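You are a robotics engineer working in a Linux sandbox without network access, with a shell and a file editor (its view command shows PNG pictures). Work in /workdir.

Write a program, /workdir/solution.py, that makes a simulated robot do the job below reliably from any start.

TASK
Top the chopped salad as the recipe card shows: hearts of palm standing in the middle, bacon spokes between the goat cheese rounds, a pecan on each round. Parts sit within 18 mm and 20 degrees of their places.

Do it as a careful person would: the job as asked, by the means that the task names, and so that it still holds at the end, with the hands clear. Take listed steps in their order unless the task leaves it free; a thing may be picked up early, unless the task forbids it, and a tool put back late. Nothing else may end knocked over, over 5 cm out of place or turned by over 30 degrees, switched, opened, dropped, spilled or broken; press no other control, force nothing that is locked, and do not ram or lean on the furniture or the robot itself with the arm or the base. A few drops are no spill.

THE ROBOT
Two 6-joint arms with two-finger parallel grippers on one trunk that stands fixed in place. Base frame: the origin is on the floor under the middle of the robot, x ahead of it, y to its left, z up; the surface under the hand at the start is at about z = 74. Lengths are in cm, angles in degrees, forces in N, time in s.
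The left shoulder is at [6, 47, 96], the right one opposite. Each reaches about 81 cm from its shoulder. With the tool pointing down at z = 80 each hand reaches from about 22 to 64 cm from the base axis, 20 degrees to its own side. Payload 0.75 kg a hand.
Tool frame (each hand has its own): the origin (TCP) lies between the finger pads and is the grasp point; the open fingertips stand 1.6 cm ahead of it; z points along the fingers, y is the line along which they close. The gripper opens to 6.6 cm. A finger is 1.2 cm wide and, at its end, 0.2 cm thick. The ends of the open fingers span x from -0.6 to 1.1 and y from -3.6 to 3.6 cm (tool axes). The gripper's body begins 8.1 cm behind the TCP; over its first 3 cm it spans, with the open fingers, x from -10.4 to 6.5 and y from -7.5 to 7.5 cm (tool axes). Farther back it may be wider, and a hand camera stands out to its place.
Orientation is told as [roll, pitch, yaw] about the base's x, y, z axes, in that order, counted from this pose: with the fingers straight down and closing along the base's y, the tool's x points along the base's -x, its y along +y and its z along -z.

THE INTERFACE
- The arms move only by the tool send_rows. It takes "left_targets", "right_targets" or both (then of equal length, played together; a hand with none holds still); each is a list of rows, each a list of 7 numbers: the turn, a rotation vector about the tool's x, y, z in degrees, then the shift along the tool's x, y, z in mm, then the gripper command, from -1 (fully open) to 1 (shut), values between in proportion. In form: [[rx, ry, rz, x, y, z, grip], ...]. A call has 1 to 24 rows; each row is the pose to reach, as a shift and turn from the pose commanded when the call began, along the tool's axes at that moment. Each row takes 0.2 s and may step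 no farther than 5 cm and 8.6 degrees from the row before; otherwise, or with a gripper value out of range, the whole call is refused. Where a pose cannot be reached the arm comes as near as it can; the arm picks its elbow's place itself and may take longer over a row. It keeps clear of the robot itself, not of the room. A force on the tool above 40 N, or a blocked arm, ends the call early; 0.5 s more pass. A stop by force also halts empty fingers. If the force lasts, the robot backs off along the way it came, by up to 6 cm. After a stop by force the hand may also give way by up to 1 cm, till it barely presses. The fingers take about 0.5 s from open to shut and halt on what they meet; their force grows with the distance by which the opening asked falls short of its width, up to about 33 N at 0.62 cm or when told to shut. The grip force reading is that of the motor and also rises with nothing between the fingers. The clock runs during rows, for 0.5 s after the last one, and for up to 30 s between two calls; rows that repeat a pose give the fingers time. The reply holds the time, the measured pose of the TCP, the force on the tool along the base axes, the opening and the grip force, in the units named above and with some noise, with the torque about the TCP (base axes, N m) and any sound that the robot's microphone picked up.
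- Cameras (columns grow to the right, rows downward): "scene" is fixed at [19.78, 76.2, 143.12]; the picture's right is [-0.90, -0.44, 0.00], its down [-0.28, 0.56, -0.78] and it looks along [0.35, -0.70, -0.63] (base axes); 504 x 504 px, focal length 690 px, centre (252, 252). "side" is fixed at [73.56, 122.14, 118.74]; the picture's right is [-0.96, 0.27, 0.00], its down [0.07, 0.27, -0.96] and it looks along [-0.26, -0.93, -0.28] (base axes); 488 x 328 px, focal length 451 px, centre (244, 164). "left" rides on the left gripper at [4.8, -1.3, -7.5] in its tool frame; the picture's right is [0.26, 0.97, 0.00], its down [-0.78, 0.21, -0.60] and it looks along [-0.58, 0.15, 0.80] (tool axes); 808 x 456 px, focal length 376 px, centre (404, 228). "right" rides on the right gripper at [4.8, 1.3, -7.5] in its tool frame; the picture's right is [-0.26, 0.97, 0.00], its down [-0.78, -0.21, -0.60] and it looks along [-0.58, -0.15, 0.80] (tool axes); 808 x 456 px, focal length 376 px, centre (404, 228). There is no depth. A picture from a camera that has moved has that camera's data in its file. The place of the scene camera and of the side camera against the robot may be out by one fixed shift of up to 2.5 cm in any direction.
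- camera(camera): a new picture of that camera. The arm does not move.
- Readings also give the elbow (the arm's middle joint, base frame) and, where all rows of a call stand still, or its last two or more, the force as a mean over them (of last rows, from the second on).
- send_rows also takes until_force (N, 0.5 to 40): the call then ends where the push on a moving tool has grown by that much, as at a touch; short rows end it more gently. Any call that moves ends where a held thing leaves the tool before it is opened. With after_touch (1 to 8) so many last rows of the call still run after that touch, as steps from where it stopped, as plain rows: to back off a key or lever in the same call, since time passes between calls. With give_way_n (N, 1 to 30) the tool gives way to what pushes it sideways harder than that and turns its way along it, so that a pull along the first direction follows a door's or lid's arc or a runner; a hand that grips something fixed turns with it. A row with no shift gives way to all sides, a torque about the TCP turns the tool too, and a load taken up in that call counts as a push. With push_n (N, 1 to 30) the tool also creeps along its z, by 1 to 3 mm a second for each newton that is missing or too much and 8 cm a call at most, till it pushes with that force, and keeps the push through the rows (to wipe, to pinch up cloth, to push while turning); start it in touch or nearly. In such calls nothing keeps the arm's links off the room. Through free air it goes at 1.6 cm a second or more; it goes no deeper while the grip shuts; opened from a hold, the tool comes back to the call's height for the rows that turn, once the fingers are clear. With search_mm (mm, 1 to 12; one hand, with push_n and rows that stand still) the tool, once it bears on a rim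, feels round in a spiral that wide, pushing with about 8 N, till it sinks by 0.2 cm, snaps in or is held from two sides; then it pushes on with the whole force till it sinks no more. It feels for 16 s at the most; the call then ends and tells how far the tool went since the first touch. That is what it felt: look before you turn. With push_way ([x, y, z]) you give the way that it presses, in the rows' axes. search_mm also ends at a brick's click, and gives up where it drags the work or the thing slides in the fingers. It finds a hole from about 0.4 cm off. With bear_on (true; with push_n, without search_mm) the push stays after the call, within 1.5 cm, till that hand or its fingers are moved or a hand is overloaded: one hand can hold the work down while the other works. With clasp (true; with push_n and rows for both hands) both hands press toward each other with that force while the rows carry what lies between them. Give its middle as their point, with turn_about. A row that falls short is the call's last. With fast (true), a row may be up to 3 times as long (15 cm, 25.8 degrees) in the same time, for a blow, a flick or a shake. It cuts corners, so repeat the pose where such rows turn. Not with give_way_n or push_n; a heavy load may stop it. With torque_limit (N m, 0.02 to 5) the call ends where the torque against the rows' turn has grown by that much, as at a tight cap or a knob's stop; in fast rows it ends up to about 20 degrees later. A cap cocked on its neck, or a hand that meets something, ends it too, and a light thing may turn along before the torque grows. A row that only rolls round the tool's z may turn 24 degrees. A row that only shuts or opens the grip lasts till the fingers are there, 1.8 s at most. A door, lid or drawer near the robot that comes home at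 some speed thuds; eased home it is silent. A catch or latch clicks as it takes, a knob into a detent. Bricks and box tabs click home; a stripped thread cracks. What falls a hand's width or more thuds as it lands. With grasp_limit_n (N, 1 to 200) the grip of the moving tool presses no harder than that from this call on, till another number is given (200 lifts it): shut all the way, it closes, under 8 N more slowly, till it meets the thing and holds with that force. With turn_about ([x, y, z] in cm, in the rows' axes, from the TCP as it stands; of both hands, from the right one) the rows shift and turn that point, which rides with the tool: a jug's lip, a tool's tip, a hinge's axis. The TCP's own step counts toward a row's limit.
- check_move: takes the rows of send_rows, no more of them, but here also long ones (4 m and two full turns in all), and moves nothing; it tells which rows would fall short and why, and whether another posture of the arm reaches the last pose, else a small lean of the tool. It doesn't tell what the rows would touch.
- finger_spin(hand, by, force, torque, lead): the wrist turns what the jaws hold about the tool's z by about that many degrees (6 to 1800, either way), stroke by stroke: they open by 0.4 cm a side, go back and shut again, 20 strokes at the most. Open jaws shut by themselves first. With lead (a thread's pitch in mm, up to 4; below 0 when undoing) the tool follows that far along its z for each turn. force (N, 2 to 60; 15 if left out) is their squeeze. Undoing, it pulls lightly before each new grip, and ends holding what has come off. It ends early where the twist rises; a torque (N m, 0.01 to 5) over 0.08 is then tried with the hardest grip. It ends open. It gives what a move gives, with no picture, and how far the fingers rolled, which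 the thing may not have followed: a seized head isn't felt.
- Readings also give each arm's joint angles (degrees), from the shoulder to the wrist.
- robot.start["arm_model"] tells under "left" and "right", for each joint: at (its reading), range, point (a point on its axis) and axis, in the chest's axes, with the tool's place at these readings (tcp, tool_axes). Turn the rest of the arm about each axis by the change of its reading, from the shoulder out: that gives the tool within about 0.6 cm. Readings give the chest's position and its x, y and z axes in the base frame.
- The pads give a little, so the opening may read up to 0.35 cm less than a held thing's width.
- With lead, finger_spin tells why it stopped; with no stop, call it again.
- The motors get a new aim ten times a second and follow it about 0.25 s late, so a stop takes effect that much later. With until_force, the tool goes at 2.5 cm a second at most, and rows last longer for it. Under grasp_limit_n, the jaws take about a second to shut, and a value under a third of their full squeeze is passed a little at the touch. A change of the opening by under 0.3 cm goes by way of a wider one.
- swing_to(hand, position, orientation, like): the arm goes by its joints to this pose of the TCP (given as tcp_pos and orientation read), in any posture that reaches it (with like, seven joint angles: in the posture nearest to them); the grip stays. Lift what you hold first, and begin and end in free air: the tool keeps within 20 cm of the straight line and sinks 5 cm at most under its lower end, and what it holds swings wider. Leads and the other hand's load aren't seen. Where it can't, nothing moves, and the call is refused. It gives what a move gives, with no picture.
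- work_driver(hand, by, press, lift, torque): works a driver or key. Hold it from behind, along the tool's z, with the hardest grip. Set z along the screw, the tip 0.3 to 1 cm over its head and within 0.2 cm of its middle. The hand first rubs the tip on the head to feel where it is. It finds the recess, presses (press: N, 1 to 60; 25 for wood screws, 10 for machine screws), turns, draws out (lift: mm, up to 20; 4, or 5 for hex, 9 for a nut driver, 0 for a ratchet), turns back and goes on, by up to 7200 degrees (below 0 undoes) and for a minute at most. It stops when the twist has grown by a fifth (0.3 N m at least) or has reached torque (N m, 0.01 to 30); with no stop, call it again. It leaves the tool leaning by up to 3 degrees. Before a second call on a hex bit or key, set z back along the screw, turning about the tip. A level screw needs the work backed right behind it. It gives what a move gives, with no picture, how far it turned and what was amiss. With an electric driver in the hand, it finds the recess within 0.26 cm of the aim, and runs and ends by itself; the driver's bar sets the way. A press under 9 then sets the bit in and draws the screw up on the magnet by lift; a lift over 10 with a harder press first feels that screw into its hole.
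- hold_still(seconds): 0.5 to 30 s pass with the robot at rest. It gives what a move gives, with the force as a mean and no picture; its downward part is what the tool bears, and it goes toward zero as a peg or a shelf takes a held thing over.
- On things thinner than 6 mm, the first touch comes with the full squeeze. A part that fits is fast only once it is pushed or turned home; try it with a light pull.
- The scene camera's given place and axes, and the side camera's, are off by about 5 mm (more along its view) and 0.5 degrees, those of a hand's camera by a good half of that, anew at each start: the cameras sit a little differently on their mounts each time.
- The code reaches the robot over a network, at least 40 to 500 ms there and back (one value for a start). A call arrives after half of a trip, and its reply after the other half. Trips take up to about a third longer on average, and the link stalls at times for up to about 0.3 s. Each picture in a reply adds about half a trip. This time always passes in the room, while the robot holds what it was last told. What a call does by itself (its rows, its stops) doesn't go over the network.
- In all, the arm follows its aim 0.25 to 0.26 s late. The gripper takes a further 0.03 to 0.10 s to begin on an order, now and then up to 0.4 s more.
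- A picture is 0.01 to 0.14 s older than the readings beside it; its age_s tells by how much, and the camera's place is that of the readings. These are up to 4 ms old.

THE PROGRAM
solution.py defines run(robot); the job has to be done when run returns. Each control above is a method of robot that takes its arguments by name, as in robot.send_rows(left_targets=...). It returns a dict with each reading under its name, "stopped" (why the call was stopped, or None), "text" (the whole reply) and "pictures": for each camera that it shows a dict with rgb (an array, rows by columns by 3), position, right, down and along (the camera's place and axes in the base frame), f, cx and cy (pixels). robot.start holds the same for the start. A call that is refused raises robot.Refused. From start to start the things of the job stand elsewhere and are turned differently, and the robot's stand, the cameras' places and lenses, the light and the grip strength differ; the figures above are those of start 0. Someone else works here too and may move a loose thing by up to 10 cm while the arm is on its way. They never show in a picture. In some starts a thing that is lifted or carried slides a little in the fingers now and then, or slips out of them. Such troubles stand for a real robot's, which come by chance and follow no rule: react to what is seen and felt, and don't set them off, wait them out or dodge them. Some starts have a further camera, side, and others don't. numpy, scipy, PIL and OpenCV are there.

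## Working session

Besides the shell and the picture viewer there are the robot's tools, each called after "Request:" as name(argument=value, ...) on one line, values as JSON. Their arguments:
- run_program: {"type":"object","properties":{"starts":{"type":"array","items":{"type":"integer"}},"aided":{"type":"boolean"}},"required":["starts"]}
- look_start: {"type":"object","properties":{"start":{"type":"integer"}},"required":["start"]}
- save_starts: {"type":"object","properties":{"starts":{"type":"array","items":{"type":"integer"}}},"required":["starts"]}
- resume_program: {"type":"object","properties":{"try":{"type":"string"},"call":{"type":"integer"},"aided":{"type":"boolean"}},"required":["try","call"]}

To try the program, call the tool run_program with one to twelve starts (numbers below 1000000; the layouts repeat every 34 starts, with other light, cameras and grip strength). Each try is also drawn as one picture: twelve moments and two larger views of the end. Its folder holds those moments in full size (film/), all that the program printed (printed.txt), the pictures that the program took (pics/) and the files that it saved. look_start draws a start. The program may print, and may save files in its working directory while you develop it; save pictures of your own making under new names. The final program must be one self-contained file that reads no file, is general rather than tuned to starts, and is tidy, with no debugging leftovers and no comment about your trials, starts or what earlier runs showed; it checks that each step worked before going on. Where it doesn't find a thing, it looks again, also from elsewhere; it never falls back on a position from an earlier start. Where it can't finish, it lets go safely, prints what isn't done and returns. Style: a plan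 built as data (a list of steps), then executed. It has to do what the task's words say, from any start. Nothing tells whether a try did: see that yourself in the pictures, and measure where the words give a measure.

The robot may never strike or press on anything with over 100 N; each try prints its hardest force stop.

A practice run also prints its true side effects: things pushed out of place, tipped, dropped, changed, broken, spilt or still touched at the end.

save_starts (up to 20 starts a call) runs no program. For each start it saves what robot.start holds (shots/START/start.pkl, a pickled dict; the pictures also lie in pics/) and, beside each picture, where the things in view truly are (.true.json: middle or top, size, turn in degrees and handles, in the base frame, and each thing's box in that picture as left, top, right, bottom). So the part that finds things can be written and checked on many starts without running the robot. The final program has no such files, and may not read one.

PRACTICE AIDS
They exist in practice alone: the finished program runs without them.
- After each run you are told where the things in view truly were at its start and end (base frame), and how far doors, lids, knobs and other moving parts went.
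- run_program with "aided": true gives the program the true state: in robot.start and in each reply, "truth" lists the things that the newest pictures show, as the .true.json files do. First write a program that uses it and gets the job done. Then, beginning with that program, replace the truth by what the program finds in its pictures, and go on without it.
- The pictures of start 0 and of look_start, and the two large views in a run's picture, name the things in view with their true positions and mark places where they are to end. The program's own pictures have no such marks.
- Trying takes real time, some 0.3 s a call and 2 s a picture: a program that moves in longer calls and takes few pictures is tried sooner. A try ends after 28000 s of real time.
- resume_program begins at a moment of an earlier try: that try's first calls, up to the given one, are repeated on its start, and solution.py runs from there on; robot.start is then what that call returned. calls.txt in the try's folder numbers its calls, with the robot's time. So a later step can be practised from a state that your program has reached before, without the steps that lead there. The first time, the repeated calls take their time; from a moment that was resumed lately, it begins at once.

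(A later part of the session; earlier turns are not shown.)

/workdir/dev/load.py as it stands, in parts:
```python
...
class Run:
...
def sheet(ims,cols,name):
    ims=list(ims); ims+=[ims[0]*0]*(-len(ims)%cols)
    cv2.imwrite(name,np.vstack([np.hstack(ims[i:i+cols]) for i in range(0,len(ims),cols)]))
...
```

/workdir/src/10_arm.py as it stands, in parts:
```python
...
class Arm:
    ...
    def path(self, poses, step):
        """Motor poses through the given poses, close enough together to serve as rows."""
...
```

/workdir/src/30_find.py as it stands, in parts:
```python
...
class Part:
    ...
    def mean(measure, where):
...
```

```bash
cd /workdir; cat dev/load.py; cat src/20_view.py; ls runs/039_start180/pics | head -30
```

```text
import pickle,glob,os,sys,time,types,json
import numpy as np, cv2
np.set_printoptions(precision=2, suppress=True, linewidth=200)
def lib():
    m=types.ModuleType('sol'); sys.modules['sol']=m
    for f in sorted(glob.glob('/workdir/src/*.py')):
        exec(compile(open(f).read(),f,'exec'),m.__dict__)
    return m
S=lib()
class Fake:
    def __init__(s,start): s.start=start
class Run:
    def __init__(s,name,recal=False):
        s.path=p='/workdir/runs/'+name; s.d=d=pickle.load(open(p+'/log.pkl','rb'))
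        s.arms={k:S.Arm(Fake(d['start']),k) for k in('left','right')}
        s.files=[f for f in sorted(glob.glob(p+'/pics/*.png'),key=lambda f:int(os.path.basename(f).split('_')[0])) if not os.path.basename(f).startswith('000_')]
        s.n=len(d['views']); s.cache={}; s.events=d['events']
        if 'errors' in d:
            for a,e in zip(s.arms.values(),d['errors']): a.errors=e
        first=[e['view'] for e in s.events if e['tag']=='scene']
        s.survey=[s[i] for i in range(min(20,s.n))]
        if recal: print(S.calibrate(list(s.arms.values()),s.survey))
        for a in s.arms.values(): S.balance(a,s.survey)
    def __getitem__(s,i):
        if i not in s.cache:
            e=s.d['views'][i]; a=s.arms[e['cam']]; a.reply={**a.reply,**e['read']}
            assert e['cam'] in s.files[i]
            v=S.View(a,{**e['pic'],'rgb':cv2.imread(s.files[i])[:,:,::-1].copy()}); v.truth=e.get('truth'); v.call=e['call']; v.index=i; s.cache[i]=v
        return s.cache[i]
    def at(s,call): return [i for i,e in enumerate(s.d['views']) if e['call']>=call][0]
    def part(s,d): return S.Part({k.name:k for k in S.KINDS}[d[0]],d[1],d[2],d[3])
    def scene(s,view=0):
        e=[e for e in s.events if e['tag']=='scene']; e=([x for x in e if x['view']<=view] or e[:1])[-1]
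        sc=S.Scene(*e['plate']); sc.boards=e['boards']; sc.parts=[s.part(p) for p in e['parts']]; return sc
def outline(kind,c,R,v):
    eye=R.T@(v.place-c); f=[face@eye>(kind.edge*face).sum(1) for face in(kind.face,kind.other_face)]
    return c+kind.edge[f[0]!=f[1]]@R.T
def draw(v,c,parts=(),px=30,half=4,cls=None):
    p=v.project(c); sc=v.focal/v.depth(c); n=int(2*half*px); k=px/sc
    src=v.rgb[:,:,::-1]
    if cls:
        col=np.log(v.masked[...,:3].astype(np.float32)+10)@S.OPPONENTS-v.arm.marble
        src=np.dstack([(cls(col)*255).astype(np.uint8)]*3)
    im=cv2.warpAffine(src,np.array([[k,0,n/2-k*p[0]],[0,k,n/2-k*p[1]]]),(n,n),flags=cv2.INTER_CUBIC)
    for part,col in zip(parts,[(255,0,0),(0,0,255),(0,255,255),(255,0,255)]*5):
        if part is None: continue
        for q in (v.project(outline(part.kind,part.centre,part.axes,v))-p)*k+n/2: cv2.circle(im,tuple(int(round(z)) for z in q),1,col,-1)
    return im
def sheet(ims,cols,name):
    ims=list(ims); ims+=[ims[0]*0]*(-len(ims)%cols)
    cv2.imwrite(name,np.vstack([np.hstack(ims[i:i+cols]) for i in range(0,len(ims),cols)]))
def P(p): return 'None' if p is None else '%s%s t%d y%d q%.2f' % (p.kind.name[0], p.centre, p.tilt, S.bearing(p.axes[:, 0]), p.quality)
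# ---------------------------------------------------------------- pictures and calibration

# Outline of a finger in the tool frame: x, distance outward from its pad, z.
FINGER = np.array([[-0.15, 0, 1.6], [0.9, 0, 1.6], [-0.15, 0.2, 1.6], [0.9, 0.2, 1.6],
                   [-0.9, 0, -3.4], [2.2, 0, -3.4], [-0.9, 2.0, -3.4], [2.2, 2.0, -3.4],
                   [-1.3, 0, -5.5], [3.1, 0, -5.5], [-1.3, 2.7, -5.5], [3.1, 2.7, -5.5]])
OPPONENTS = np.array([[1 / 3, 0, 1], [1 / 3, 1, -1], [1 / 3, -1, 0]], np.float32)


def camera_axes(picture):
    axes = np.transpose([picture["right"], picture["down"], picture["along"]])
    return Rotation.from_matrix(axes).as_matrix()


def dilate(mask, size):
    disc = cv2.getStructuringElement(cv2.MORPH_ELLIPSE, (size, size))
    return cv2.dilate(mask.astype(np.uint8), disc) > 0


def blur(image, sigma):
    return cv2.GaussianBlur(image.astype(np.float32), (0, 0), sigma)


def sample(image, pixels):
    """The image's values at any array of pixel positions; zero outside it."""
    count = pixels.size // 2
    block = np.zeros((count // 512 + 1, 512, 2), np.float32)
    block.reshape(-1, 2)[:count] = np.clip(pixels, -9999, 9999).reshape(-1, 2)
    values = cv2.remap(image, block, None, cv2.INTER_LINEAR).reshape(-1, *image.shape[2:])[:count]
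    return values.reshape(*pixels.shape[:-1], *image.shape[2:]).astype(np.float32)


def flat_grid(middle, half, spacing, height):
    """Level points around middle, indexed by x and then by y."""
    xs, ys = (m + np.arange(-round(h / spacing), round(h / spacing) + 1) * spacing
              for m, h in zip(middle, np.broadcast_to(half, 2)))
    return np.stack(np.broadcast_arrays(xs[:, None], ys[None], height), axis=-1)


class View:
    """A hand camera's picture, with the camera's calibrated pose."""

    def __init__(self, arm, picture):
        self.arm, self.rgb, self.width, self.cover = arm, picture["rgb"], arm.width, None
        self.focal, self.centre = picture["f"], np.array([picture["cx"], picture["cy"]]) - 0.5
        axes = camera_axes(picture) @ arm.mount_axes.T
        self.reading = (picture["position"] - axes @ arm.mount_place, axes)
        self.locate()
        fingers = np.zeros(self.rgb.shape[:2], np.uint8)
        for side in (-1, 1):
            outline = self.tip + ((FINGER + [0, self.width / 2, 0]) * [1, side, 1] - TIP) @ self.tool.T
            cv2.fillConvexPoly(fingers, cv2.convexHull(self.project(outline).astype(np.int32)), 1)
        clear = ~dilate(fingers | (dilate(fingers, 41) & self.dark_parts()), 9)
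        self.masked = np.dstack([cv2.GaussianBlur(self.rgb, (0, 0), 0.7), clear.astype(np.uint8) * 255])

    def locate(self):
        self.place, self.axes = self.arm.true_camera(*self.reading, self.arm.errors)
        self.tip, self.tool = self.arm.true_pose(*self.reading)

    def depth(self, points):
        return (points - self.place) @ self.axes[:, 2]

    def project(self, points):
        local = (points - self.place) @ self.axes
        return local[..., :2] / np.maximum(local[..., 2:], 0.05) * self.focal + self.centre

    def rays(self, pixels):
        """Directions of pixels in the camera's own axes."""
        flat = (pixels - self.centre) / self.focal
        return np.concatenate([flat, np.ones_like(flat[..., :1])], axis=-1)

    def colours(self, points):
        """Brightness, yellowness and redness against the marble's, and whether each point is in view."""
        pixels = self.project(points)
        values = sample(self.masked, pixels)
        clear = values[..., 3] > 250
        if self.cover:
            clear &= (points[..., 2] > self.cover[0]) | (sample(self.cover[1], pixels) == 0)
        return np.log(values[..., :3] + 10) @ OPPONENTS - self.arm.marble, clear

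    def glare(self, colours):
        """How nearly colours are washed out to plain white."""
        return ramp(np.exp(colours[..., 0] + self.arm.marble[0]) - 10, 244, 253)

    def hiding(self, hulls, cover=None):
        """This view with the given bodies, and what lies under a level cover, counted as out of view."""
        view = copy(self)
        view.masked = self.masked.copy()
        view.masked[self.silhouette(hulls), 3] = 0
        if cover is not None:
            view.cover = cover[0, 2], self.silhouette([cover]).astype(np.uint8)
        return view

    def silhouette(self, hulls):
        mask = np.zeros(self.rgb.shape[:2], np.uint8)
        for hull in hulls:
            if self.depth(hull).min() > 1:
                cv2.fillConvexPoly(mask, cv2.convexHull(self.project(hull).astype(np.int32)), 1)
        return dilate(mask, 3)

    def dark_parts(self):
        """The large dark regions that reach the picture's lower edge: the fingers."""
        value = blur(self.rgb.max(axis=2), 0.8)
        dark = ~dilate(value > np.percentile(value, 25) + 38, 3)
        _, labels = cv2.connectedComponents(dilate(dark, 3).astype(np.uint8))
        return np.isin(labels, [n for n in np.unique(labels[-1]) if n])

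    def fingertip_corner(self, side):
        """Ray to the outer corner of an open finger's tip, or None if it doesn't stand out."""
        expected = self.project(self.tip + self.tool @ (TIP_CORNER * [1, side, 1] - TIP))
        pixels = np.argwhere(self.dark_parts())[:, ::-1]
        pixels = pixels[norm(pixels - expected, axis=1) < 55]
        if len(pixels) < 100:
            return None
        corner = pixels[np.argmax(pixels @ [-0.7 * side, -1])]
        return self.rays(corner.astype(float)) if norm(corner - expected) < 40 else None

    def vein_features(self):
        """SIFT features of the bare marble, seen from above: table points, rays and descriptors."""
        scale, size = 11.0, 640
        middle = self.place[:2] + self.axes[:2, 2] * 14
        offsets = (np.arange(size) - size / 2) / scale
        grid = np.stack(np.broadcast_arrays(middle[0] + offsets[None], middle[1] + offsets[:, None], TABLE), axis=-1)
        colour = sample(blur(self.rgb, 0.8), self.project(grid))
        grey = colour.mean(axis=2)
        inside = (grid[..., 0] > 20) & (grid[..., 0] < 72) & (abs(grid[..., 1]) < 56)
        inside &= (norm(grid - self.place, axis=2) < 48) & (grey > 65)
        if inside.sum() < 5000:
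            return None
        tint = colour / (grey[..., None] + 1)
        foreign = inside & (norm(tint - np.median(tint[inside], axis=0), axis=2) > 0.16)
        bare = (~dilate(~inside, 7) & ~dilate(~dilate(~foreign, 3), 25)).astype(np.float32)
        level = blur(grey * bare, 13) / (blur(bare, 13) + 1e-4)
        veins = np.clip(128 + 700 * bare * (grey / (level + 1) - 1), 0, 255).astype(np.uint8)
        keys, descriptors = cv2.SIFT_create(1200, contrastThreshold=0.012).detectAndCompute(
            veins, (~dilate(bare == 0, 9)).astype(np.uint8))
        if len(keys) < 12:
            return None
        flat = middle + (np.array([key.pt for key in keys]) - size / 2) / scale
        return flat, self.rays(self.project(np.c_[flat, np.full(len(flat), TABLE)])), descriptors


def match_veins(first, second, radius):
    """Index pairs of features that show the same spot of the table."""
    near = (norm(first[0][:, None] - second[0][None], axis=2) < radius).astype(np.uint8)
    pairs = np.array([(m[0].queryIdx, m[0].trainIdx) for m in cv2.BFMatcher().knnMatch(first[2], second[2], 2, near)
                      if len(m) == 2 and m[0].distance < min(0.72 * m[1].distance, 270)])
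    if len(pairs) < 10:
        return []
    _, agree = cv2.findHomography(first[0][pairs[:, 0]], second[0][pairs[:, 1]], cv2.RANSAC, 0.15)
    if agree is None or agree.sum() < 10:
        return []
    return np.random.default_rng(0).permutation(pairs[agree.ravel() > 0])[:30]


def calibrate(arms, views):
    """Fit the arms' joint offsets and camera mounts so that all views agree on the table.

    Returns the typical disagreement that is left.
    """
    features = [view.vein_features() for view in views]
    links = [(i, j, features[i][1][a], features[j][1][b]) for i, j in combinations(range(len(views)), 2)
             if features[i] and features[j] for a, b in match_veins(features[i], features[j], 9.0)]
    if len(links) < 150:
        return np.inf
    first, second, first_rays, second_rays = map(np.array, zip(*links))
    own = [np.array([view.arm is arm for view in views]) for arm in arms]
    tcps, tools = (np.array(part) for part in zip(*[view.reading for view in views]))
    corners = []
    for n, side in product(range(len(arms)), (-1, 1)):
        seen = [view.fingertip_corner(side) for view in views
                if view.arm is arms[n] and view.width > FULL_OPENING - 0.1]
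        seen = [ray for ray in seen if ray is not None]
        if seen:
            corners.append((n, TIP_CORNER * [1, side, 1], np.median(seen, axis=0)))
    spread = np.tile([0.6, 0.3, 0.4, 3, 3, 3] + [0.4] * 3 + [0.3, 0.3, 0.4], len(arms))

    def gaps(errors):
        places, axes = np.zeros_like(tcps), np.zeros_like(tools)
        for arm, mine, error in zip(arms, own, errors):
            places[mine], axes[mine] = arm.true_camera(tcps[mine], tools[mine], error)
        spots = []
        for index, rays in ((first, first_rays), (second, second_rays)):
            rays = apply(axes[index], rays)
            spots.append(places[index, :2] + rays[:, :2] * (TABLE - places[index, 2:]) / rays[:, 2:])
        return spots[0] - spots[1]

    def residuals(flat, tolerance):
        errors = flat.reshape(-1, 12)
        gap = gaps(errors)
        size = np.maximum(norm(gap, axis=1, keepdims=True) / tolerance, 1e-6)
        parts = [(gap * np.sqrt(np.log1p(size ** 2)) / size / 0.3).ravel(), flat / spread]
        for n, corner, ray in corners:
            local = (corner - arms[n].mount_place - errors[n, 9:]) @ turn(errors[n, 6:9]) @ arms[n].mount_axes
            parts.append((local[:2] / local[2] - ray[:2]) / 0.004)
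        return np.concatenate(parts)

    flat = np.concatenate([arm.errors for arm in arms])
    for tolerance in (2.0, 0.5, 0.15):
        flat = least_squares(residuals, flat, args=(tolerance,), x_scale=spread, max_nfev=25).x
    for arm, error in zip(arms, flat.reshape(-1, 12)):
        arm.errors = error
    for view in views:
        view.locate()
    return float(np.median(norm(gaps(flat.reshape(-1, 12)), axis=1)))


def balance(arm, views):
    """Take the marble's colour in this arm's camera as neutral."""
    table = flat_grid((46, 0), (24, 54), 1.0, TABLE)
    values = np.concatenate([sample(view.masked, view.project(table)).reshape(-1, 4)
                             for view in views if view.arm is arm])
    values = values[(values[:, 3] > 250) & (values[:, :3].max(axis=1) > 80), :3]
    colours = np.log(values + 10) @ OPPONENTS
    plain = (values.max(axis=1) < 250) & (norm(colours[:, 1:] - [0.11, 0.07], axis=1) < 0.16)
    if plain.sum() > 100:
        arm.marble = np.median(colours[plain], axis=0)


# Survey poses of the left hand, mirrored for the right: fingertips, lean, yaw.
SURVEY = [((34, 22, 91), (0, 0), -130), ((50, 30, 97), (-9, 4), -60), ((58, 30, 97), (19, -6), -30),
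          ((58, 18, 97), (17, -10), 0), ((46, 42, 92), (-10, 1), 30), ((30, 26, 88), (0, 0), 60),
          ((38, 22, 97), (16, -12), 110), ((54, 10, 97), (16, -12), 110), ((58, 38, 97), (20, -3), 140),
          ((38, 34, 97), (19, -8), 120)]
REST = ((27, 40, 98), (0, 0), 0)


def mirrored(arm, pose):
    tip, lean, yaw = pose
    return np.multiply(tip, [1.0, arm.sign, 1]), leaning_axes(np.multiply(lean, [1, arm.sign]), yaw * arm.sign)


000_left.json
000_left.png
000_right.json
000_right.png
000_scene.json
000_scene.png
000_side.json
000_side.png
005_left.json
005_left.png
007_left.json
007_left.png
010_left.json
010_left.png
013_left.json
013_left.png
015_left.json
015_left.png
018_left.json
018_left.png
020_left.json
020_left.png
023_left.json
023_left.png
025_left.json
025_left.png
028_left.json
028_left.png
035_right.json
035_right.png
```

```bash
cd /workdir; cat > dev/t1.py <<'E'
import sys; sys.path.insert(0,'dev')
from load import *
R=Run('039_start180')
print([a.marble for a in R.arms.values()], [a.errors for a in R.arms.values()])
sheet([cv2.resize(v.rgb[:,:,::-1],(404,228),interpolation=cv2.INTER_AREA) for v in R.survey],4,'/tmp/a.png')
E
python3 dev/t1.py; head -8 runs/039_start180/trace.txt | cut -c1-200
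```

```text
[array([5.34, 0.12, 0.07], dtype=float32), array([5.38, 0.13, 0.08], dtype=float32)] [array([-0.  ,  0.19, -0.65, -4.3 , -0.52, -1.54, -0.11,  0.2 ,  0.  ,  0.29,  0.19,  0.04]), array([-0.  , -0.08, -0.07, -2.84,  3.21, -3.02, -0.21, -0.09,  0.03,  0.48,  0.32,  0.21])]
   0.0 SURVEY
  80.9 cal 0.05 [-0.    0.19 -0.65 -4.3  -0.52 -1.54 -0.11  0.2   0.    0.29  0.19  0.04] [-0.   -0.08 -0.07 -2.84  3.21 -3.02 -0.21 -0.09  0.03  0.48  0.32  0.21]
 113.4   study p[ 41.47 -29.78  74.8 ] t0 y10 q0.59 -> p[ 42.44 -29.12  75.08] t0 y5 q0.52  TRUE[ 44.  -29.3  75.5] t0 y12
 128.8   study b[ 64.71 -28.73  74.56] t0 y-89 q0.50 -> b[ 65.81 -30.15  74.75] t0 y-87 q0.40  TRUE[ 67.  -30.3  74.5] t0 y96
 141.8   study p[ 42.84 -34.47  74.5 ] t0 y77 q0.45 -> p[ 43.24 -34.35  75.39] t0 y109 q0.57  TRUE[ 45.2 -34.3  75.5] t0 y-70
 154.0   study p[ 44.21 -39.28  74.77] t0 y21 q0.39 -> p[ 44.41 -39.63  74.8 ] t0 y161 q0.66  TRUE[ 46.4 -39.4  75.5] t0 y164
 167.2   study b[ 56.15 -47.94  75.02] t0 y-91 q0.43 -> b[ 56.91 -47.82  75.92] t34 y86 q0.64  TRUE[ 58.5 -47.6  75.3] t16 y-92
 295.1   study b[ 64.86 -30.58  74.43] t0 y-86 q0.55 -> b[ 65.87 -30.82  74.15] t0 y91 q0.53  TRUE[ 67.  -30.3  74.5] t0 y96
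```

View /tmp/a.png

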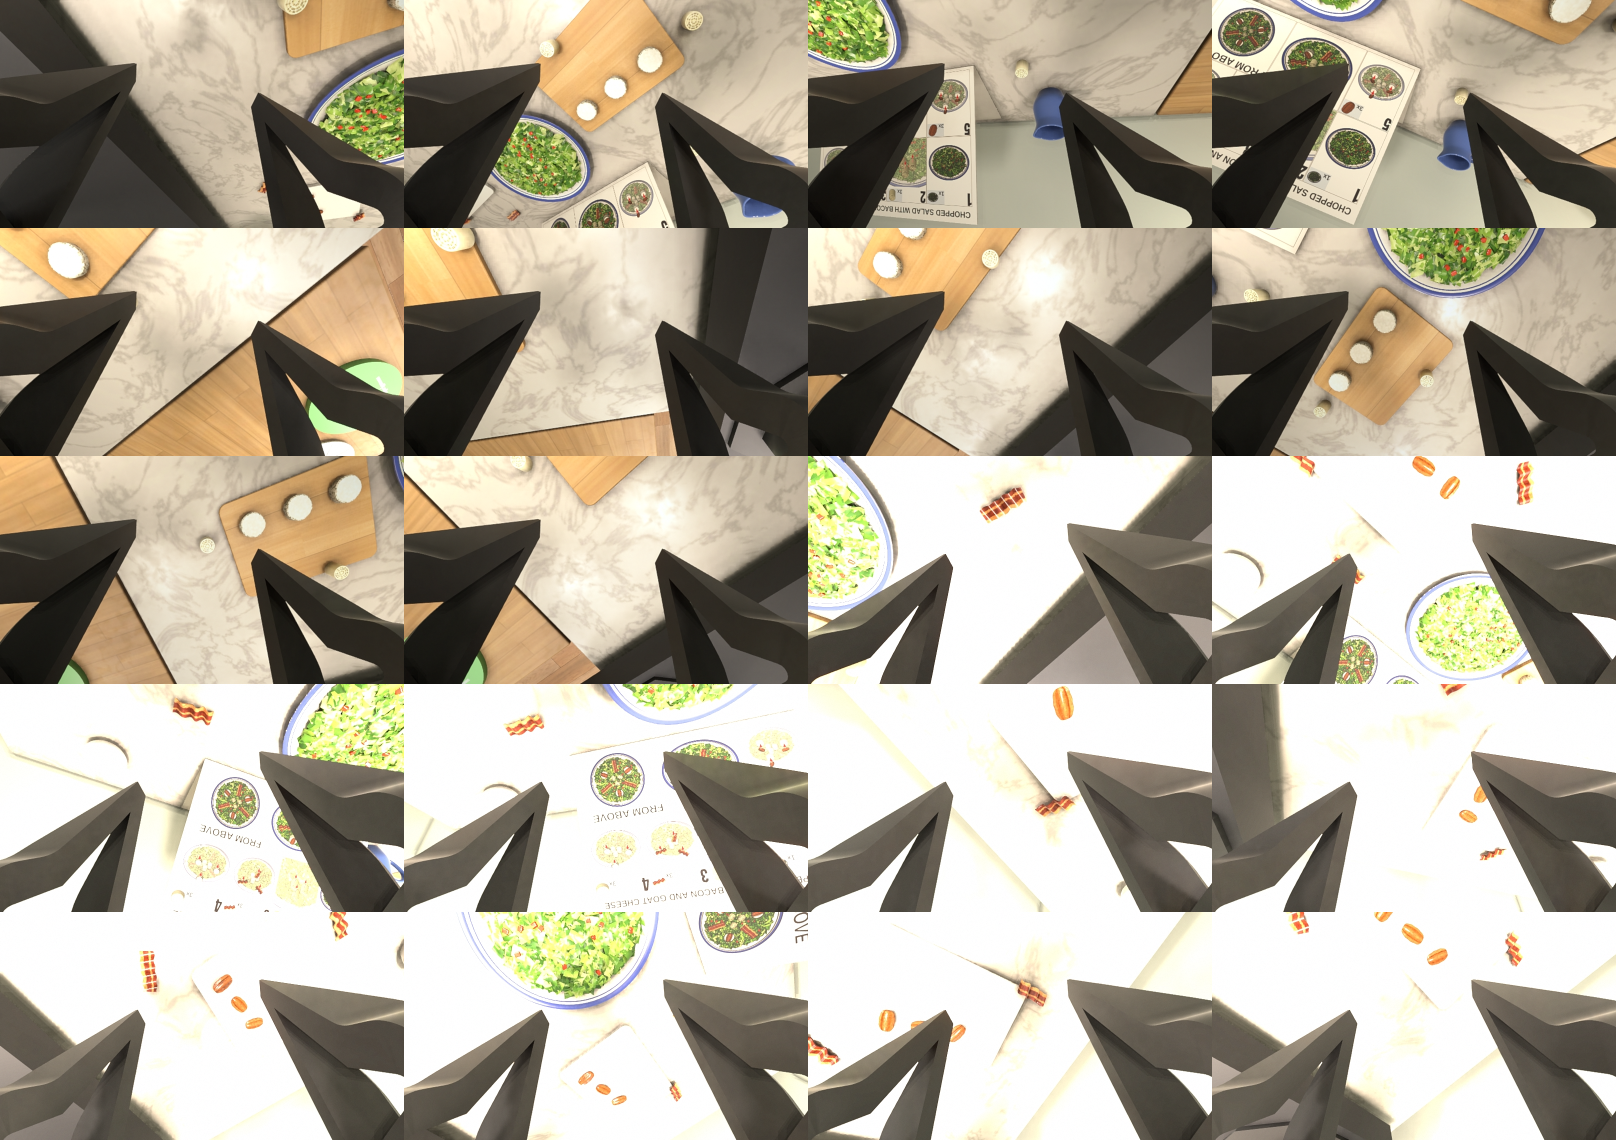

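```bash
cd /workdir; ls shots | wc -l; ls shots | tr '\n' ' '; ls shots/$(ls shots | head -1) shots/$(ls shots | head -1)/pics; cat > dev/t2.py <<'E'
import sys; sys.path.insert(0,'dev')
from load import *
p='runs/039_start180/pics/000_%s.png'
sheet([cv2.resize(cv2.imread(p%c),(606,342)) for c in ('left','right','scene','side')],2,'/tmp/a.png')
d=pickle.load(open('runs/039_start180/log.pkl','rb'))
print(d.keys()); print({k:v for k,v in d['start'].items() if 'tcp' in k or 'orient' in k})
E
python3 dev/t2.py; cat dev/trace.py; cat build.sh
```

```text
40
0 1 10 11 12 13 14 15 16 17 18 19 2 20 21 22 23 24 25 26 27 28 29 3 30 31 32 33 34 35 36 37 38 39 4 5 6 7 8 9 shots/0:
pics
start.pkl

shots/0/pics:
000_left.json
000_left.png
000_left.true.json
000_right.json
000_right.png
000_right.true.json
000_scene.json
000_scene.png
000_scene.true.json
000_side.json
000_side.png
000_side.true.json
dict_keys(['start', 'views', 'events', 'calls', 'errors'])
{'left_tcp_pos': [34.19, 8.4, 100.43], 'left_orientation': [0.7, 0.5, -0.1], 'right_tcp_pos': [32.56, -13.41, 99.34], 'right_orientation': [-0.6, 0.6, 0.3]}


# ==== development tracing (not part of the final program)
import pickle as _pk, time as _tm
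np.set_printoptions(precision=2, suppress=True, linewidth=200)
_LOG = dict(views=[], events=[]); _F = open('trace.txt', 'w'); _ST = dict(clock=0, truth={}, n=0, off=np.zeros(3))
def _say(*a):
    print('%6.1f' % _ST['clock'], *a, file=_F, flush=True)
def _p(p):
    return 'None' if p is None else '%s%s t%d y%d q%.2f' % (p.kind.name[0], p.centre, p.tilt, bearing(p.axes[:, 0]), p.quality)
def _tr(p):
    T = [t for t in _ST.get('last') or [] if t['name'][0] == {'p': 'c'}.get(p.kind.name[0], p.kind.name[0]) and t['size'][0] < 7]
    if not T: return ''
    t = min(T, key=lambda t: norm(t['centre'] - p.centre)); return ' TRUE%s t%d y%d' % (np.array(t['centre']), t['tilt'], t['yaw'])
class _Rec:
    def __init__(s, robot): s.r = robot; s.start = robot.start; s.Refused = robot.Refused; s.last = robot.start
    def send_rows(s, **k):
        r = s.last = s.r.send_rows(**k); _ST['clock'] = r['clock']; _ST['n'] += 1
        if r.get('truth'): _ST['last'] = r['truth']
        _LOG.setdefault('calls', []).append((_ST['n'], {'rows': k} | {n: v for n, v in r.items() if n not in ('truth', 'text', 'pictures')}))
        side = 'left' if 'left_targets' in k else 'right'
        extra = [l for l in r['text'].split('\n') if any(w in l.lower() for w in ('sound', 'short', 'heard', 'left the', 'out of reach', 'would meet'))]
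        if r['stopped'] or extra: _say('   !call', _ST['n'], str(r['stopped']).replace('the force on the tool changed by as much as was asked; the commanded pose now lies on the row', '')[:110], r[side + '_contact_force'], 'w', r[side + '_width'], [e[:110] for e in extra])
        return r
    def camera(s, camera):
        r = s.r.camera(camera=camera); _ST['n'] += 1
        if r.get('truth'): _ST['last'] = r['truth']
        _LOG['views'].append(dict(cam=camera, call=_ST['n'], pic={k: v for k, v in r['pictures'][camera].items() if k != 'rgb'}, truth=r.get('truth'),
                                  read={n: v for n, v in s.last.items() if n not in ('truth', 'text', 'pictures')}))
        return r
def _wrap(cls, name, before=None, after=None):
    f = cls[name] if isinstance(cls, dict) else getattr(cls, name)
    def g(*a, **k):
        if before: before(*a, **k)
        r = f(*a, **k)
        if after: after(r, *a, **k)
        return r
    if isinstance(cls, dict): cls[name] = g
    else: setattr(cls, name, staticmethod(g) if isinstance(cls.__dict__[name], staticmethod) else g)
def _ev(tag, **k): _LOG['events'].append(dict(tag=tag, view=len(_LOG['views']) - 1, **k))
def _d(p): return p and (p.kind.name, p.centre.copy(), p.axes.copy(), p.quality)
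def _lean(ax): return 'lean%d' % angle_between(ax[:, 2], -UP)
_wrap(globals(), 'calibrate', after=lambda r, arms, v: (_say('cal', round(r, 3), *[a.errors for a in arms]), _LOG.update(errors=[a.errors for a in arms])))
_wrap(Cook, 'survey', lambda c: _say('SURVEY'), lambda r, c: (_say('plate', c.scene.middle, round(bearing(c.scene.axes[:, 0])), '\n' + '\n'.join('       ' + _p(p) for p in c.scene.parts)),
      _ev('scene', plate=(c.scene.middle, c.scene.axes), boards=c.scene.boards, parts=[_d(p) for p in c.scene.parts])))
_wrap(Cook, 'adopt', lambda c, cand, looks: (_ST.update(known=list(c.scene.parts)), _say('  cands', ' ; '.join(_p(p) for p in cand[:2])) if len(c.scene.parts) > 10 and len(cand) > 1 else 0))
_wrap(Cook, 'study', after=lambda r, c, p, v: (_say('  study', _p(p), '->', _p(r), _tr(r)), _ev('study', prior=_d(p), part=_d(r))))
def _new(c): return [p for p in c.scene.parts if p not in _ST['before']]
_wrap(Cook, 'find_again', lambda c, p: (_ST.update(before=list(c.scene.parts)), _say('AGAIN call', _ST['n'], _p(p))),
      lambda r, c, p: (_say('  ->', *[_p(q) + _tr(q) for q in _new(c)[:2]]), _ev('again', parts=[_d(q) for q in _new(c)])))
_wrap(Cook, 'review', lambda c: _say('REVIEW'), lambda r, c: (_say(' ; '.join(_p(p) for p in c.scene.parts if norm(p.centre - c.scene.middle) < 14)), _ev('review', parts=[_d(p) for p in c.scene.parts])))
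_wrap(Cook, 'pick', lambda c, k: _say('PICK call', _ST['n'], k.arm.side, 'cost %.1f' % k.cost, _p(k.part), '=>', _p(k.goal)), lambda r, c, k: _say('  picked', r, 'w', k.arm.width))
_wrap(Cook, 'confirm', after=lambda r, c, p, v: (_say('  confirm', _p(r), _tr(p)), _ev('confirm', prior=_d(p), part=_d(r), parts=[_d(q) for q in c.scene.parts])))
_wrap(Cook, 'place', after=lambda r, c, k: (_say('  placed', r, _p(k.part), 'err', k.part.centre - k.goal.centre, _tr(k.part)), _ev('placed', part=_d(k.part))))
_wrap(Cook, 'hold_seen', after=lambda r, kind, h, v: (_say('  hold', 'unseen' if r is h else '', 'w', v.width, 'shift', (h.tips[0] @ h.axes[0] - r.tips[0] @ r.axes[0]), 'turn', rotvec_of(r.axes[0].T @ h.axes[0])),
      _ev('hold', kind=kind.name, nominal=(h.tips, h.axes, h.widths), seen=(r.tips, r.axes, r.widths))))
_wrap(Cook, 'set_down', after=lambda r, *a: r or _say('SET DOWN False'))
_wrap(Arm, 'take_hold', lambda a: _ST.update(p0=a.pose[0], n1=_ST['n']), lambda r, a: _say('  grip calls', _ST['n'] - _ST['n1'], 'slid', a.pose[0] - _ST['p0'], 'sup %.1f' % a.support, 'g', a.reply[a.side + '_finger_force']))
_wrap(Cook, 'draw', lambda c, d: _say('DRAG call', _ST['n'], _p(d.part), _tr(d.part), d.start[0], _lean(d.start[1]), d.stroke))
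_wrap(Cook, 'way_out', lambda *a: _say('WAY OUT'))
_wrap(Cook, 'go', after=lambda r, a, pose: r or _say('GO False', pose[0], _lean(pose[1])))
_wrap(Scene, 'plate_has_moved', after=lambda r, s, v: r and _say('PLATE MOVED?', len(v), 'call', _ST['n']))
_wrap(Arm, 'ease_to', lambda a, *x, **k: _ST.update(n0=_ST['n']), lambda r, a, tip, ax, *x, **k: _say('  ease', tip, _lean(ax), 'slack %.1f' % a.slack(tip, ax), 'short', tip - a.pose[0], 'calls', _ST['n'] - _ST['n0'], 'aim-pose', a.aimed[0] - a.pose[0], 'sup %.1f' % a.support))
_run = run
def run(robot):
    import traceback
    try: _run(_Rec(robot))
    except Exception: traceback.print_exc(file=_F); traceback.print_exc()
    _say('END cpu %.0f pictures %d calls %d' % (_tm.process_time(), len(_LOG['views']), _ST['n']))
    _pk.dump(dict(start=robot.start, **_LOG), open('log.pkl', 'wb'))
#!/bin/bash
cd /workdir
python3 - "$@" <<'P'
import glob,sys
s='\n\n'.join(open(f).read().strip('\n')+'\n' for f in sorted(glob.glob('src/*.py')))
if 'dev' in sys.argv: s+=open('dev/trace.py').read()
for n in sys.argv[1:]:
    if n!='dev': s+=open('dev/%s.py'%n).read()
open('solution.py','w').write(s); compile(s,'solution.py','exec'); print(len(s.splitlines()),'lines')
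P
```

View /tmp/a.png

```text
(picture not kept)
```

```bash
cd /workdir; sed -n 1,175p src/10_arm.py
```

```text
"""Top the chopped salad as the recipe card shows.

Both hand cameras survey the table.  The same pictures calibrate the arms against the
marble's veins and locate the plate and the parts.  The recipe is a list of steps; each is
carried out by planned picks and places, and is checked in new pictures.
Lengths are in cm, angles in degrees, all in the base frame unless told otherwise.
"""
from copy import copy
from dataclasses import dataclass
from itertools import combinations, islice, product

import cv2
import numpy as np
from numpy.linalg import norm
from scipy.optimize import least_squares
from scipy.spatial.transform import Rotation

# ---------------------------------------------------------------- geometry

TABLE = 74.0
UP = np.array([0.0, 0.0, 1.0])
DOWN = np.diag([-1.0, 1.0, -1.0])      # tool axes with the fingers straight down
TIP = np.array([0.38, 0.0, 1.6])       # the point between the fingertips, tool frame
TIP_CORNER = np.array([0.87, 3.35, 1.6])
FULL_OPENING = 6.6
TOUCH, JAM, SQUEEZE = 4.5, 18.0, 12.0  # forces in N
STIFFNESS = 13000.0                    # of the arm about its shoulder, in N cm per radian
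TRUNK = 16.0                           # the wrist has to stay ahead of this x


def unit(v):
    return v / np.maximum(norm(v, axis=-1, keepdims=True), 1e-9)


def wrap(angle, period=360.0):
    return (angle + period / 2) % period - period / 2


def heading(angle):
    a = np.radians(angle)
    return np.stack([np.cos(a), np.sin(a), 0 * a], axis=-1)


def bearing(v):
    return np.degrees(np.arctan2(v[..., 1], v[..., 0]))


def angle_between(a, b):
    return np.degrees(np.arccos(np.clip((unit(a) * unit(b)).sum(-1), -1, 1)))


def turn(rotvec):
    v = np.asarray(rotvec, float)
    return Rotation.from_rotvec(v.reshape(-1, 3), degrees=True).as_matrix().reshape(*v.shape, 3)


def rotvec_of(axes):
    return Rotation.from_matrix(axes).as_rotvec(degrees=True)


def apply(axes, v):
    return (axes @ np.asarray(v, float)[..., None])[..., 0]


def swing(a, b):
    """The shortest turn that takes direction a to direction b."""
    return turn(unit(np.cross(a, b)) * angle_between(a, b)[..., None])


def unlikeness(axes, others):
    """About the square of the angle between two sets of axes, in radians."""
    return 3 - (axes * others).sum(axis=(-2, -1))


def tool_axes(yaw, pitch=0.0, roll=0.0):
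    """Tool axes whose closing line lies across yaw and is inclined by roll."""
    angles = np.stack(np.broadcast_arrays(yaw, roll, pitch), axis=-1)
    axes = Rotation.from_euler("ZXY", angles.reshape(-1, 3), degrees=True).as_matrix()
    return axes.reshape(*angles.shape, 3) @ DOWN


def leaning_axes(lean, yaw):
    """Tool axes turned by yaw, then leant so that the fingers point along lean."""
    return turn([lean[1], -lean[0], 0]) @ turn(UP * yaw) @ DOWN


def bridge(start, end):
    """The fewest poses, ending with end, that lead there from start in steps that a row may take."""
    shift, twist = end[0] - start[0], rotvec_of(start[1].T @ end[1])
    count = int(max(norm(shift) / 4.8, norm(twist) / 8.4)) + 1
    return [(start[0] + shift * i / count, start[1] @ turn(twist * i / count)) for i in range(1, count + 1)]


# ---------------------------------------------------------------- arms

class Trouble(Exception):
    """Something that keeps a step from being finished."""


class Slip(Exception):
    """A held part has left the fingers."""


class Arm:
    """One arm.  Poses are true poses of the point between the fingertips and the tool's axes."""

    def __init__(self, robot, side):
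        self.robot, self.side, self.reply = robot, side, robot.start
        self.sign = 1 if side == "left" else -1
        model, chest = robot.start["arm_model"][side], np.array(robot.start["chest position"])
        points, tcp = np.array(model["point"]) + chest, np.array(model["tcp"]) + chest
        self.shoulder = points[1]
        self.upper, self.fore = norm(points[3] - points[1]), norm(points[5] - points[3])
        self.hand = norm(tcp - points[5])
        slope = np.arcsin((points[3] - points[1])[2] / self.upper)
        self.lowest = slope - np.radians(model["range"][1][1] - model["at"][1])     # the upper arm's least slope
        axes = Rotation.from_matrix(np.transpose(model["tool_axes"])).as_matrix()
        picture = robot.start["pictures"][side]
        self.mount_place = axes.T @ (picture["position"] - tcp)
        self.mount_axes = axes.T @ camera_axes(picture)
        self.errors = np.zeros(12)         # six joint offsets, the camera's turn and its shift
        self.marble = np.array([5.2, 0.11, 0.07], np.float32)
        self.aim = (tcp, DOWN)             # the commanded TCP pose, as the motors count it
        self.opening = FULL_OPENING
        self.load = 0.0                    # the width of the part in the fingers
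        self.setbacks = []                 # poses at which a pick or a release went wrong

    def linkage(self, tcp, axes):
        """Axis and pivot of each of the six joints at a TCP pose."""
        wrist = tcp - self.hand * axes[..., 2]
        span = norm(wrist - self.shoulder, axis=-1, keepdims=True)
        out = (wrist - self.shoulder) / span
        across = unit(np.cross(UP, out))
        along = (self.upper ** 2 - self.fore ** 2 + span ** 2) / (2 * span)
        aside = np.sqrt(np.maximum(self.upper ** 2 - along ** 2, 0))
        elbow = self.shoulder + along * out + aside * np.cross(out, across)
        forearm = unit(wrist - elbow)
        hinge = unit(np.cross(forearm, axes[..., 2]))
        return [(UP, self.shoulder), (across, self.shoulder), (across, elbow),
                (forearm, wrist), (hinge, wrist), (axes[..., 2], wrist)]

    def with_offsets(self, tcp, axes, offsets):
        for (axis, pivot), offset in zip(self.linkage(tcp, axes)[::-1], offsets[::-1]):
            change = turn(axis * offset)
            tcp, axes = pivot + apply(change, tcp - pivot), change @ axes
        return tcp, axes

    def true_camera(self, tcp, axes, errors):
        tcp, axes = self.with_offsets(tcp, axes, errors[:6])
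        return tcp + apply(axes, self.mount_place + errors[9:]), axes @ turn(errors[6:9]) @ self.mount_axes

    def leeway(self, wrist):
        """How much farther the wrist could stretch, given how low the upper arm can go."""
        level, height = norm((wrist - self.shoulder)[..., :2], axis=-1), (wrist - self.shoulder)[..., 2]
        slope = np.maximum(np.arctan2(height, level), self.lowest)
        return self.fore - 0.6 - np.hypot(level - self.upper * np.cos(slope), height - self.upper * np.sin(slope))

    def slack(self, tip, axes):
        """The wrist's leeway at a pose; negative where the pose is out of bounds."""
        tcp = tip - apply(axes, TIP)
        _, (across, _), _, (forearm, wrist), (hinge, _), _ = self.linkage(tcp, axes)
        bend = angle_between(forearm, axes[..., 2])
        fit = (angle_between(hinge, axes[..., 1]) < 163) & (angle_between(hinge, across) < 75)
        fit &= (bend > 15) & (bend < 118)
        fit &= (norm((wrist - self.shoulder)[..., :2], axis=-1) > 17) & (wrist[..., 0] > TRUNK)
        return np.where(fit, self.leeway(wrist), -99.0)

    def reading(self):
        angles = Rotation.from_euler("xyz", self.reply[self.side + "_orientation"], degrees=True)
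        return np.array(self.reply[self.side + "_tcp_pos"], float), angles.as_matrix() @ DOWN

    def true_pose(self, tcp, axes):
        tcp, axes = self.with_offsets(tcp, axes, self.errors[:6])
        return tcp + axes @ TIP, axes
```

Request:
save_starts(starts=[200,201,202,203,204,205,206,207,208,209,210,211,212,213,214,215,216,217,218,219])

```text
shots/200: start.pkl, pics/000_scene.true.json, pics/000_right.true.json, pics/000_left.true.json, pics/000_side.true.json
shots/201: start.pkl, pics/000_scene.true.json, pics/000_right.true.json, pics/000_left.true.json, pics/000_side.true.json
shots/202: start.pkl, pics/000_scene.true.json, pics/000_right.true.json, pics/000_left.true.json, pics/000_side.true.json
shots/203: start.pkl, pics/000_scene.true.json, pics/000_right.true.json, pics/000_left.true.json, pics/000_side.true.json
shots/204: start.pkl, pics/000_scene.true.json, pics/000_right.true.json, pics/000_left.true.json, pics/000_side.true.json
shots/205: start.pkl, pics/000_scene.true.json, pics/000_right.true.json, pics/000_left.true.json, pics/000_side.true.json
shots/206: start.pkl, pics/000_scene.true.json, pics/000_right.true.json, pics/000_left.true.json, pics/000_side.true.json
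shots/207: start.pkl, pics/000_scene.true.json, pics/000_right.true.json, pics/000_left.true.json, pics/000_side.true.json
shots/208: start.pkl, pics/000_scene.true.json, pics/000_right.true.json, pics/000_left.true.json, pics/000_side.true.json
shots/209: start.pkl, pics/000_scene.true.json, pics/000_right.true.json, pics/000_left.true.json, pics/000_side.true.json
shots/210: start.pkl, pics/000_scene.true.json, pics/000_right.true.json, pics/000_left.true.json, pics/000_side.true.json
shots/211: start.pkl, pics/000_scene.true.json, pics/000_right.true.json, pics/000_left.true.json, pics/000_side.true.json
shots/212: start.pkl, pics/000_scene.true.json, pics/000_right.true.json, pics/000_left.true.json, pics/000_side.true.json
shots/213: start.pkl, pics/000_scene.true.json, pics/000_right.true.json, pics/000_left.true.json, pics/000_side.true.json
shots/214: start.pkl, pics/000_scene.true.json, pics/000_right.true.json, pics/000_left.true.json, pics/000_side.true.json
shots/215: start.pkl, pics/000_scene.true.json, pics/000_right.true.json, pics/000_left.true.json, pics/000_side.true.json
shots/216: start.pkl, pics/000_scene.true.json, pics/000_right.true.json, pics/000_left.true.json, pics/000_side.true.json
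shots/217: start.pkl, pics/000_scene.true.json, pics/000_right.true.json, pics/000_left.true.json, pics/000_side.true.json
shots/218: start.pkl, pics/000_scene.true.json, pics/000_right.true.json, pics/000_left.true.json, pics/000_side.true.json
shots/219: start.pkl, pics/000_scene.true.json, pics/000_right.true.json, pics/000_left.true.json, pics/000_side.true.json
```

```bash
cd /workdir; cat > dev/expo.py <<'E'
import pickle,glob,numpy as np,sys,os
rows={}
cache='cache/expo.pkl'
if os.path.exists(cache): rows=pickle.load(open(cache,'rb'))
def add(n,st):
    r=[]
    for c in ('left','right','scene'):
        g=st['pictures'][c]['rgb']
        if c!='scene': g=g[:130]
        r+= [np.median(g[...,1]), (g.min(axis=2)>245).mean()]
    rows[n]=r
for f in glob.glob('shots/*/start.pkl'):
    n=int(f.split('/')[1])
    if n not in rows: add(n,pickle.load(open(f,'rb')))
for f in glob.glob('runs/*/log.pkl'):
    n=int(f.split('/')[1].split('start')[1].split('_')[0])
    if n not in rows:
        try: add(n,pickle.load(open(f,'rb'))['start'])
        except Exception as e: pass
pickle.dump(rows,open(cache,'wb'))
print(len(rows))
L=sorted([(r[2*i],r[2*i+1],n,c) for n,r in rows.items() for i,c in enumerate('LR')])
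print('dark',' '.join('%d%s:%d'%(n,c,m) for m,s,n,c in L[:14]))
print('bright',' '.join('%d%s:%d/%.2f'%(n,c,m,s) for m,s,n,c in L[-24:]))
print(np.percentile([l[0] for l in L],[5,25,50,75,95]))
E
python3 dev/expo.py
```

```text
157
dark 94R:138 216L:142 119R:144 25L:144 30R:144 73R:145 170R:148 115R:149 141R:149 98R:150 89L:151 160R:151 77R:152 216R:153
bright 9L:213/0.02 134L:213/0.03 97R:213/0.05 6L:214/0.00 175R:214/0.01 80L:215/0.02 52L:217/0.00 20R:217/0.03 78R:218/0.06 16L:219/0.00 217L:220/0.01 11L:220/0.01 32L:220/0.01 217R:220/0.05 12L:222/0.15 118L:224/0.02 27R:224/0.04 29R:226/0.10 35L:229/0.00 164L:230/0.08 200L:230/0.18 39L:252/0.25 8L:253/0.34 180R:255/0.87
[155.   172.   184.5  197.75 217.35]
```

Request:
save_starts(starts=[220,221,222,223,224,225,226,227,228,229,230,231,232,233,234,235,236,237,238,239])

```text
shots/220: start.pkl, pics/000_scene.true.json, pics/000_right.true.json, pics/000_left.true.json, pics/000_side.true.json
shots/221: start.pkl, pics/000_scene.true.json, pics/000_right.true.json, pics/000_left.true.json, pics/000_side.true.json
shots/222: start.pkl, pics/000_scene.true.json, pics/000_right.true.json, pics/000_left.true.json, pics/000_side.true.json
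shots/223: start.pkl, pics/000_scene.true.json, pics/000_right.true.json, pics/000_left.true.json, pics/000_side.true.json
shots/224: start.pkl, pics/000_scene.true.json, pics/000_right.true.json, pics/000_left.true.json, pics/000_side.true.json
shots/225: start.pkl, pics/000_scene.true.json, pics/000_right.true.json, pics/000_left.true.json, pics/000_side.true.json
shots/226: start.pkl, pics/000_scene.true.json, pics/000_right.true.json, pics/000_left.true.json, pics/000_side.true.json
shots/227: start.pkl, pics/000_scene.true.json, pics/000_right.true.json, pics/000_left.true.json, pics/000_side.true.json
shots/228: start.pkl, pics/000_scene.true.json, pics/000_right.true.json, pics/000_left.true.json, pics/000_side.true.json
shots/229: start.pkl, pics/000_scene.true.json, pics/000_right.true.json, pics/000_left.true.json, pics/000_side.true.json
shots/230: start.pkl, pics/000_scene.true.json, pics/000_right.true.json, pics/000_left.true.json, pics/000_side.true.json
shots/231: start.pkl, pics/000_scene.true.json, pics/000_right.true.json, pics/000_left.true.json, pics/000_side.true.json
shots/232: start.pkl, pics/000_scene.true.json, pics/000_right.true.json, pics/000_left.true.json, pics/000_side.true.json
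shots/233: start.pkl, pics/000_scene.true.json, pics/000_right.true.json, pics/000_left.true.json, pics/000_side.true.json
shots/234: start.pkl, pics/000_scene.true.json, pics/000_right.true.json, pics/000_left.true.json, pics/000_side.true.json
shots/235: start.pkl, pics/000_scene.true.json, pics/000_right.true.json, pics/000_left.true.json, pics/000_side.true.json
shots/236: start.pkl, pics/000_scene.true.json, pics/000_right.true.json, pics/000_left.true.json, pics/000_side.true.json
shots/237: start.pkl, pics/000_scene.true.json, pics/000_right.true.json, pics/000_left.true.json, pics/000_side.true.json
shots/238: start.pkl, pics/000_scene.true.json, pics/000_right.true.json, pics/000_left.true.json, pics/000_side.true.json
shots/239: start.pkl, pics/000_scene.true.json, pics/000_right.true.json, pics/000_left.true.json, pics/000_side.true.json
```

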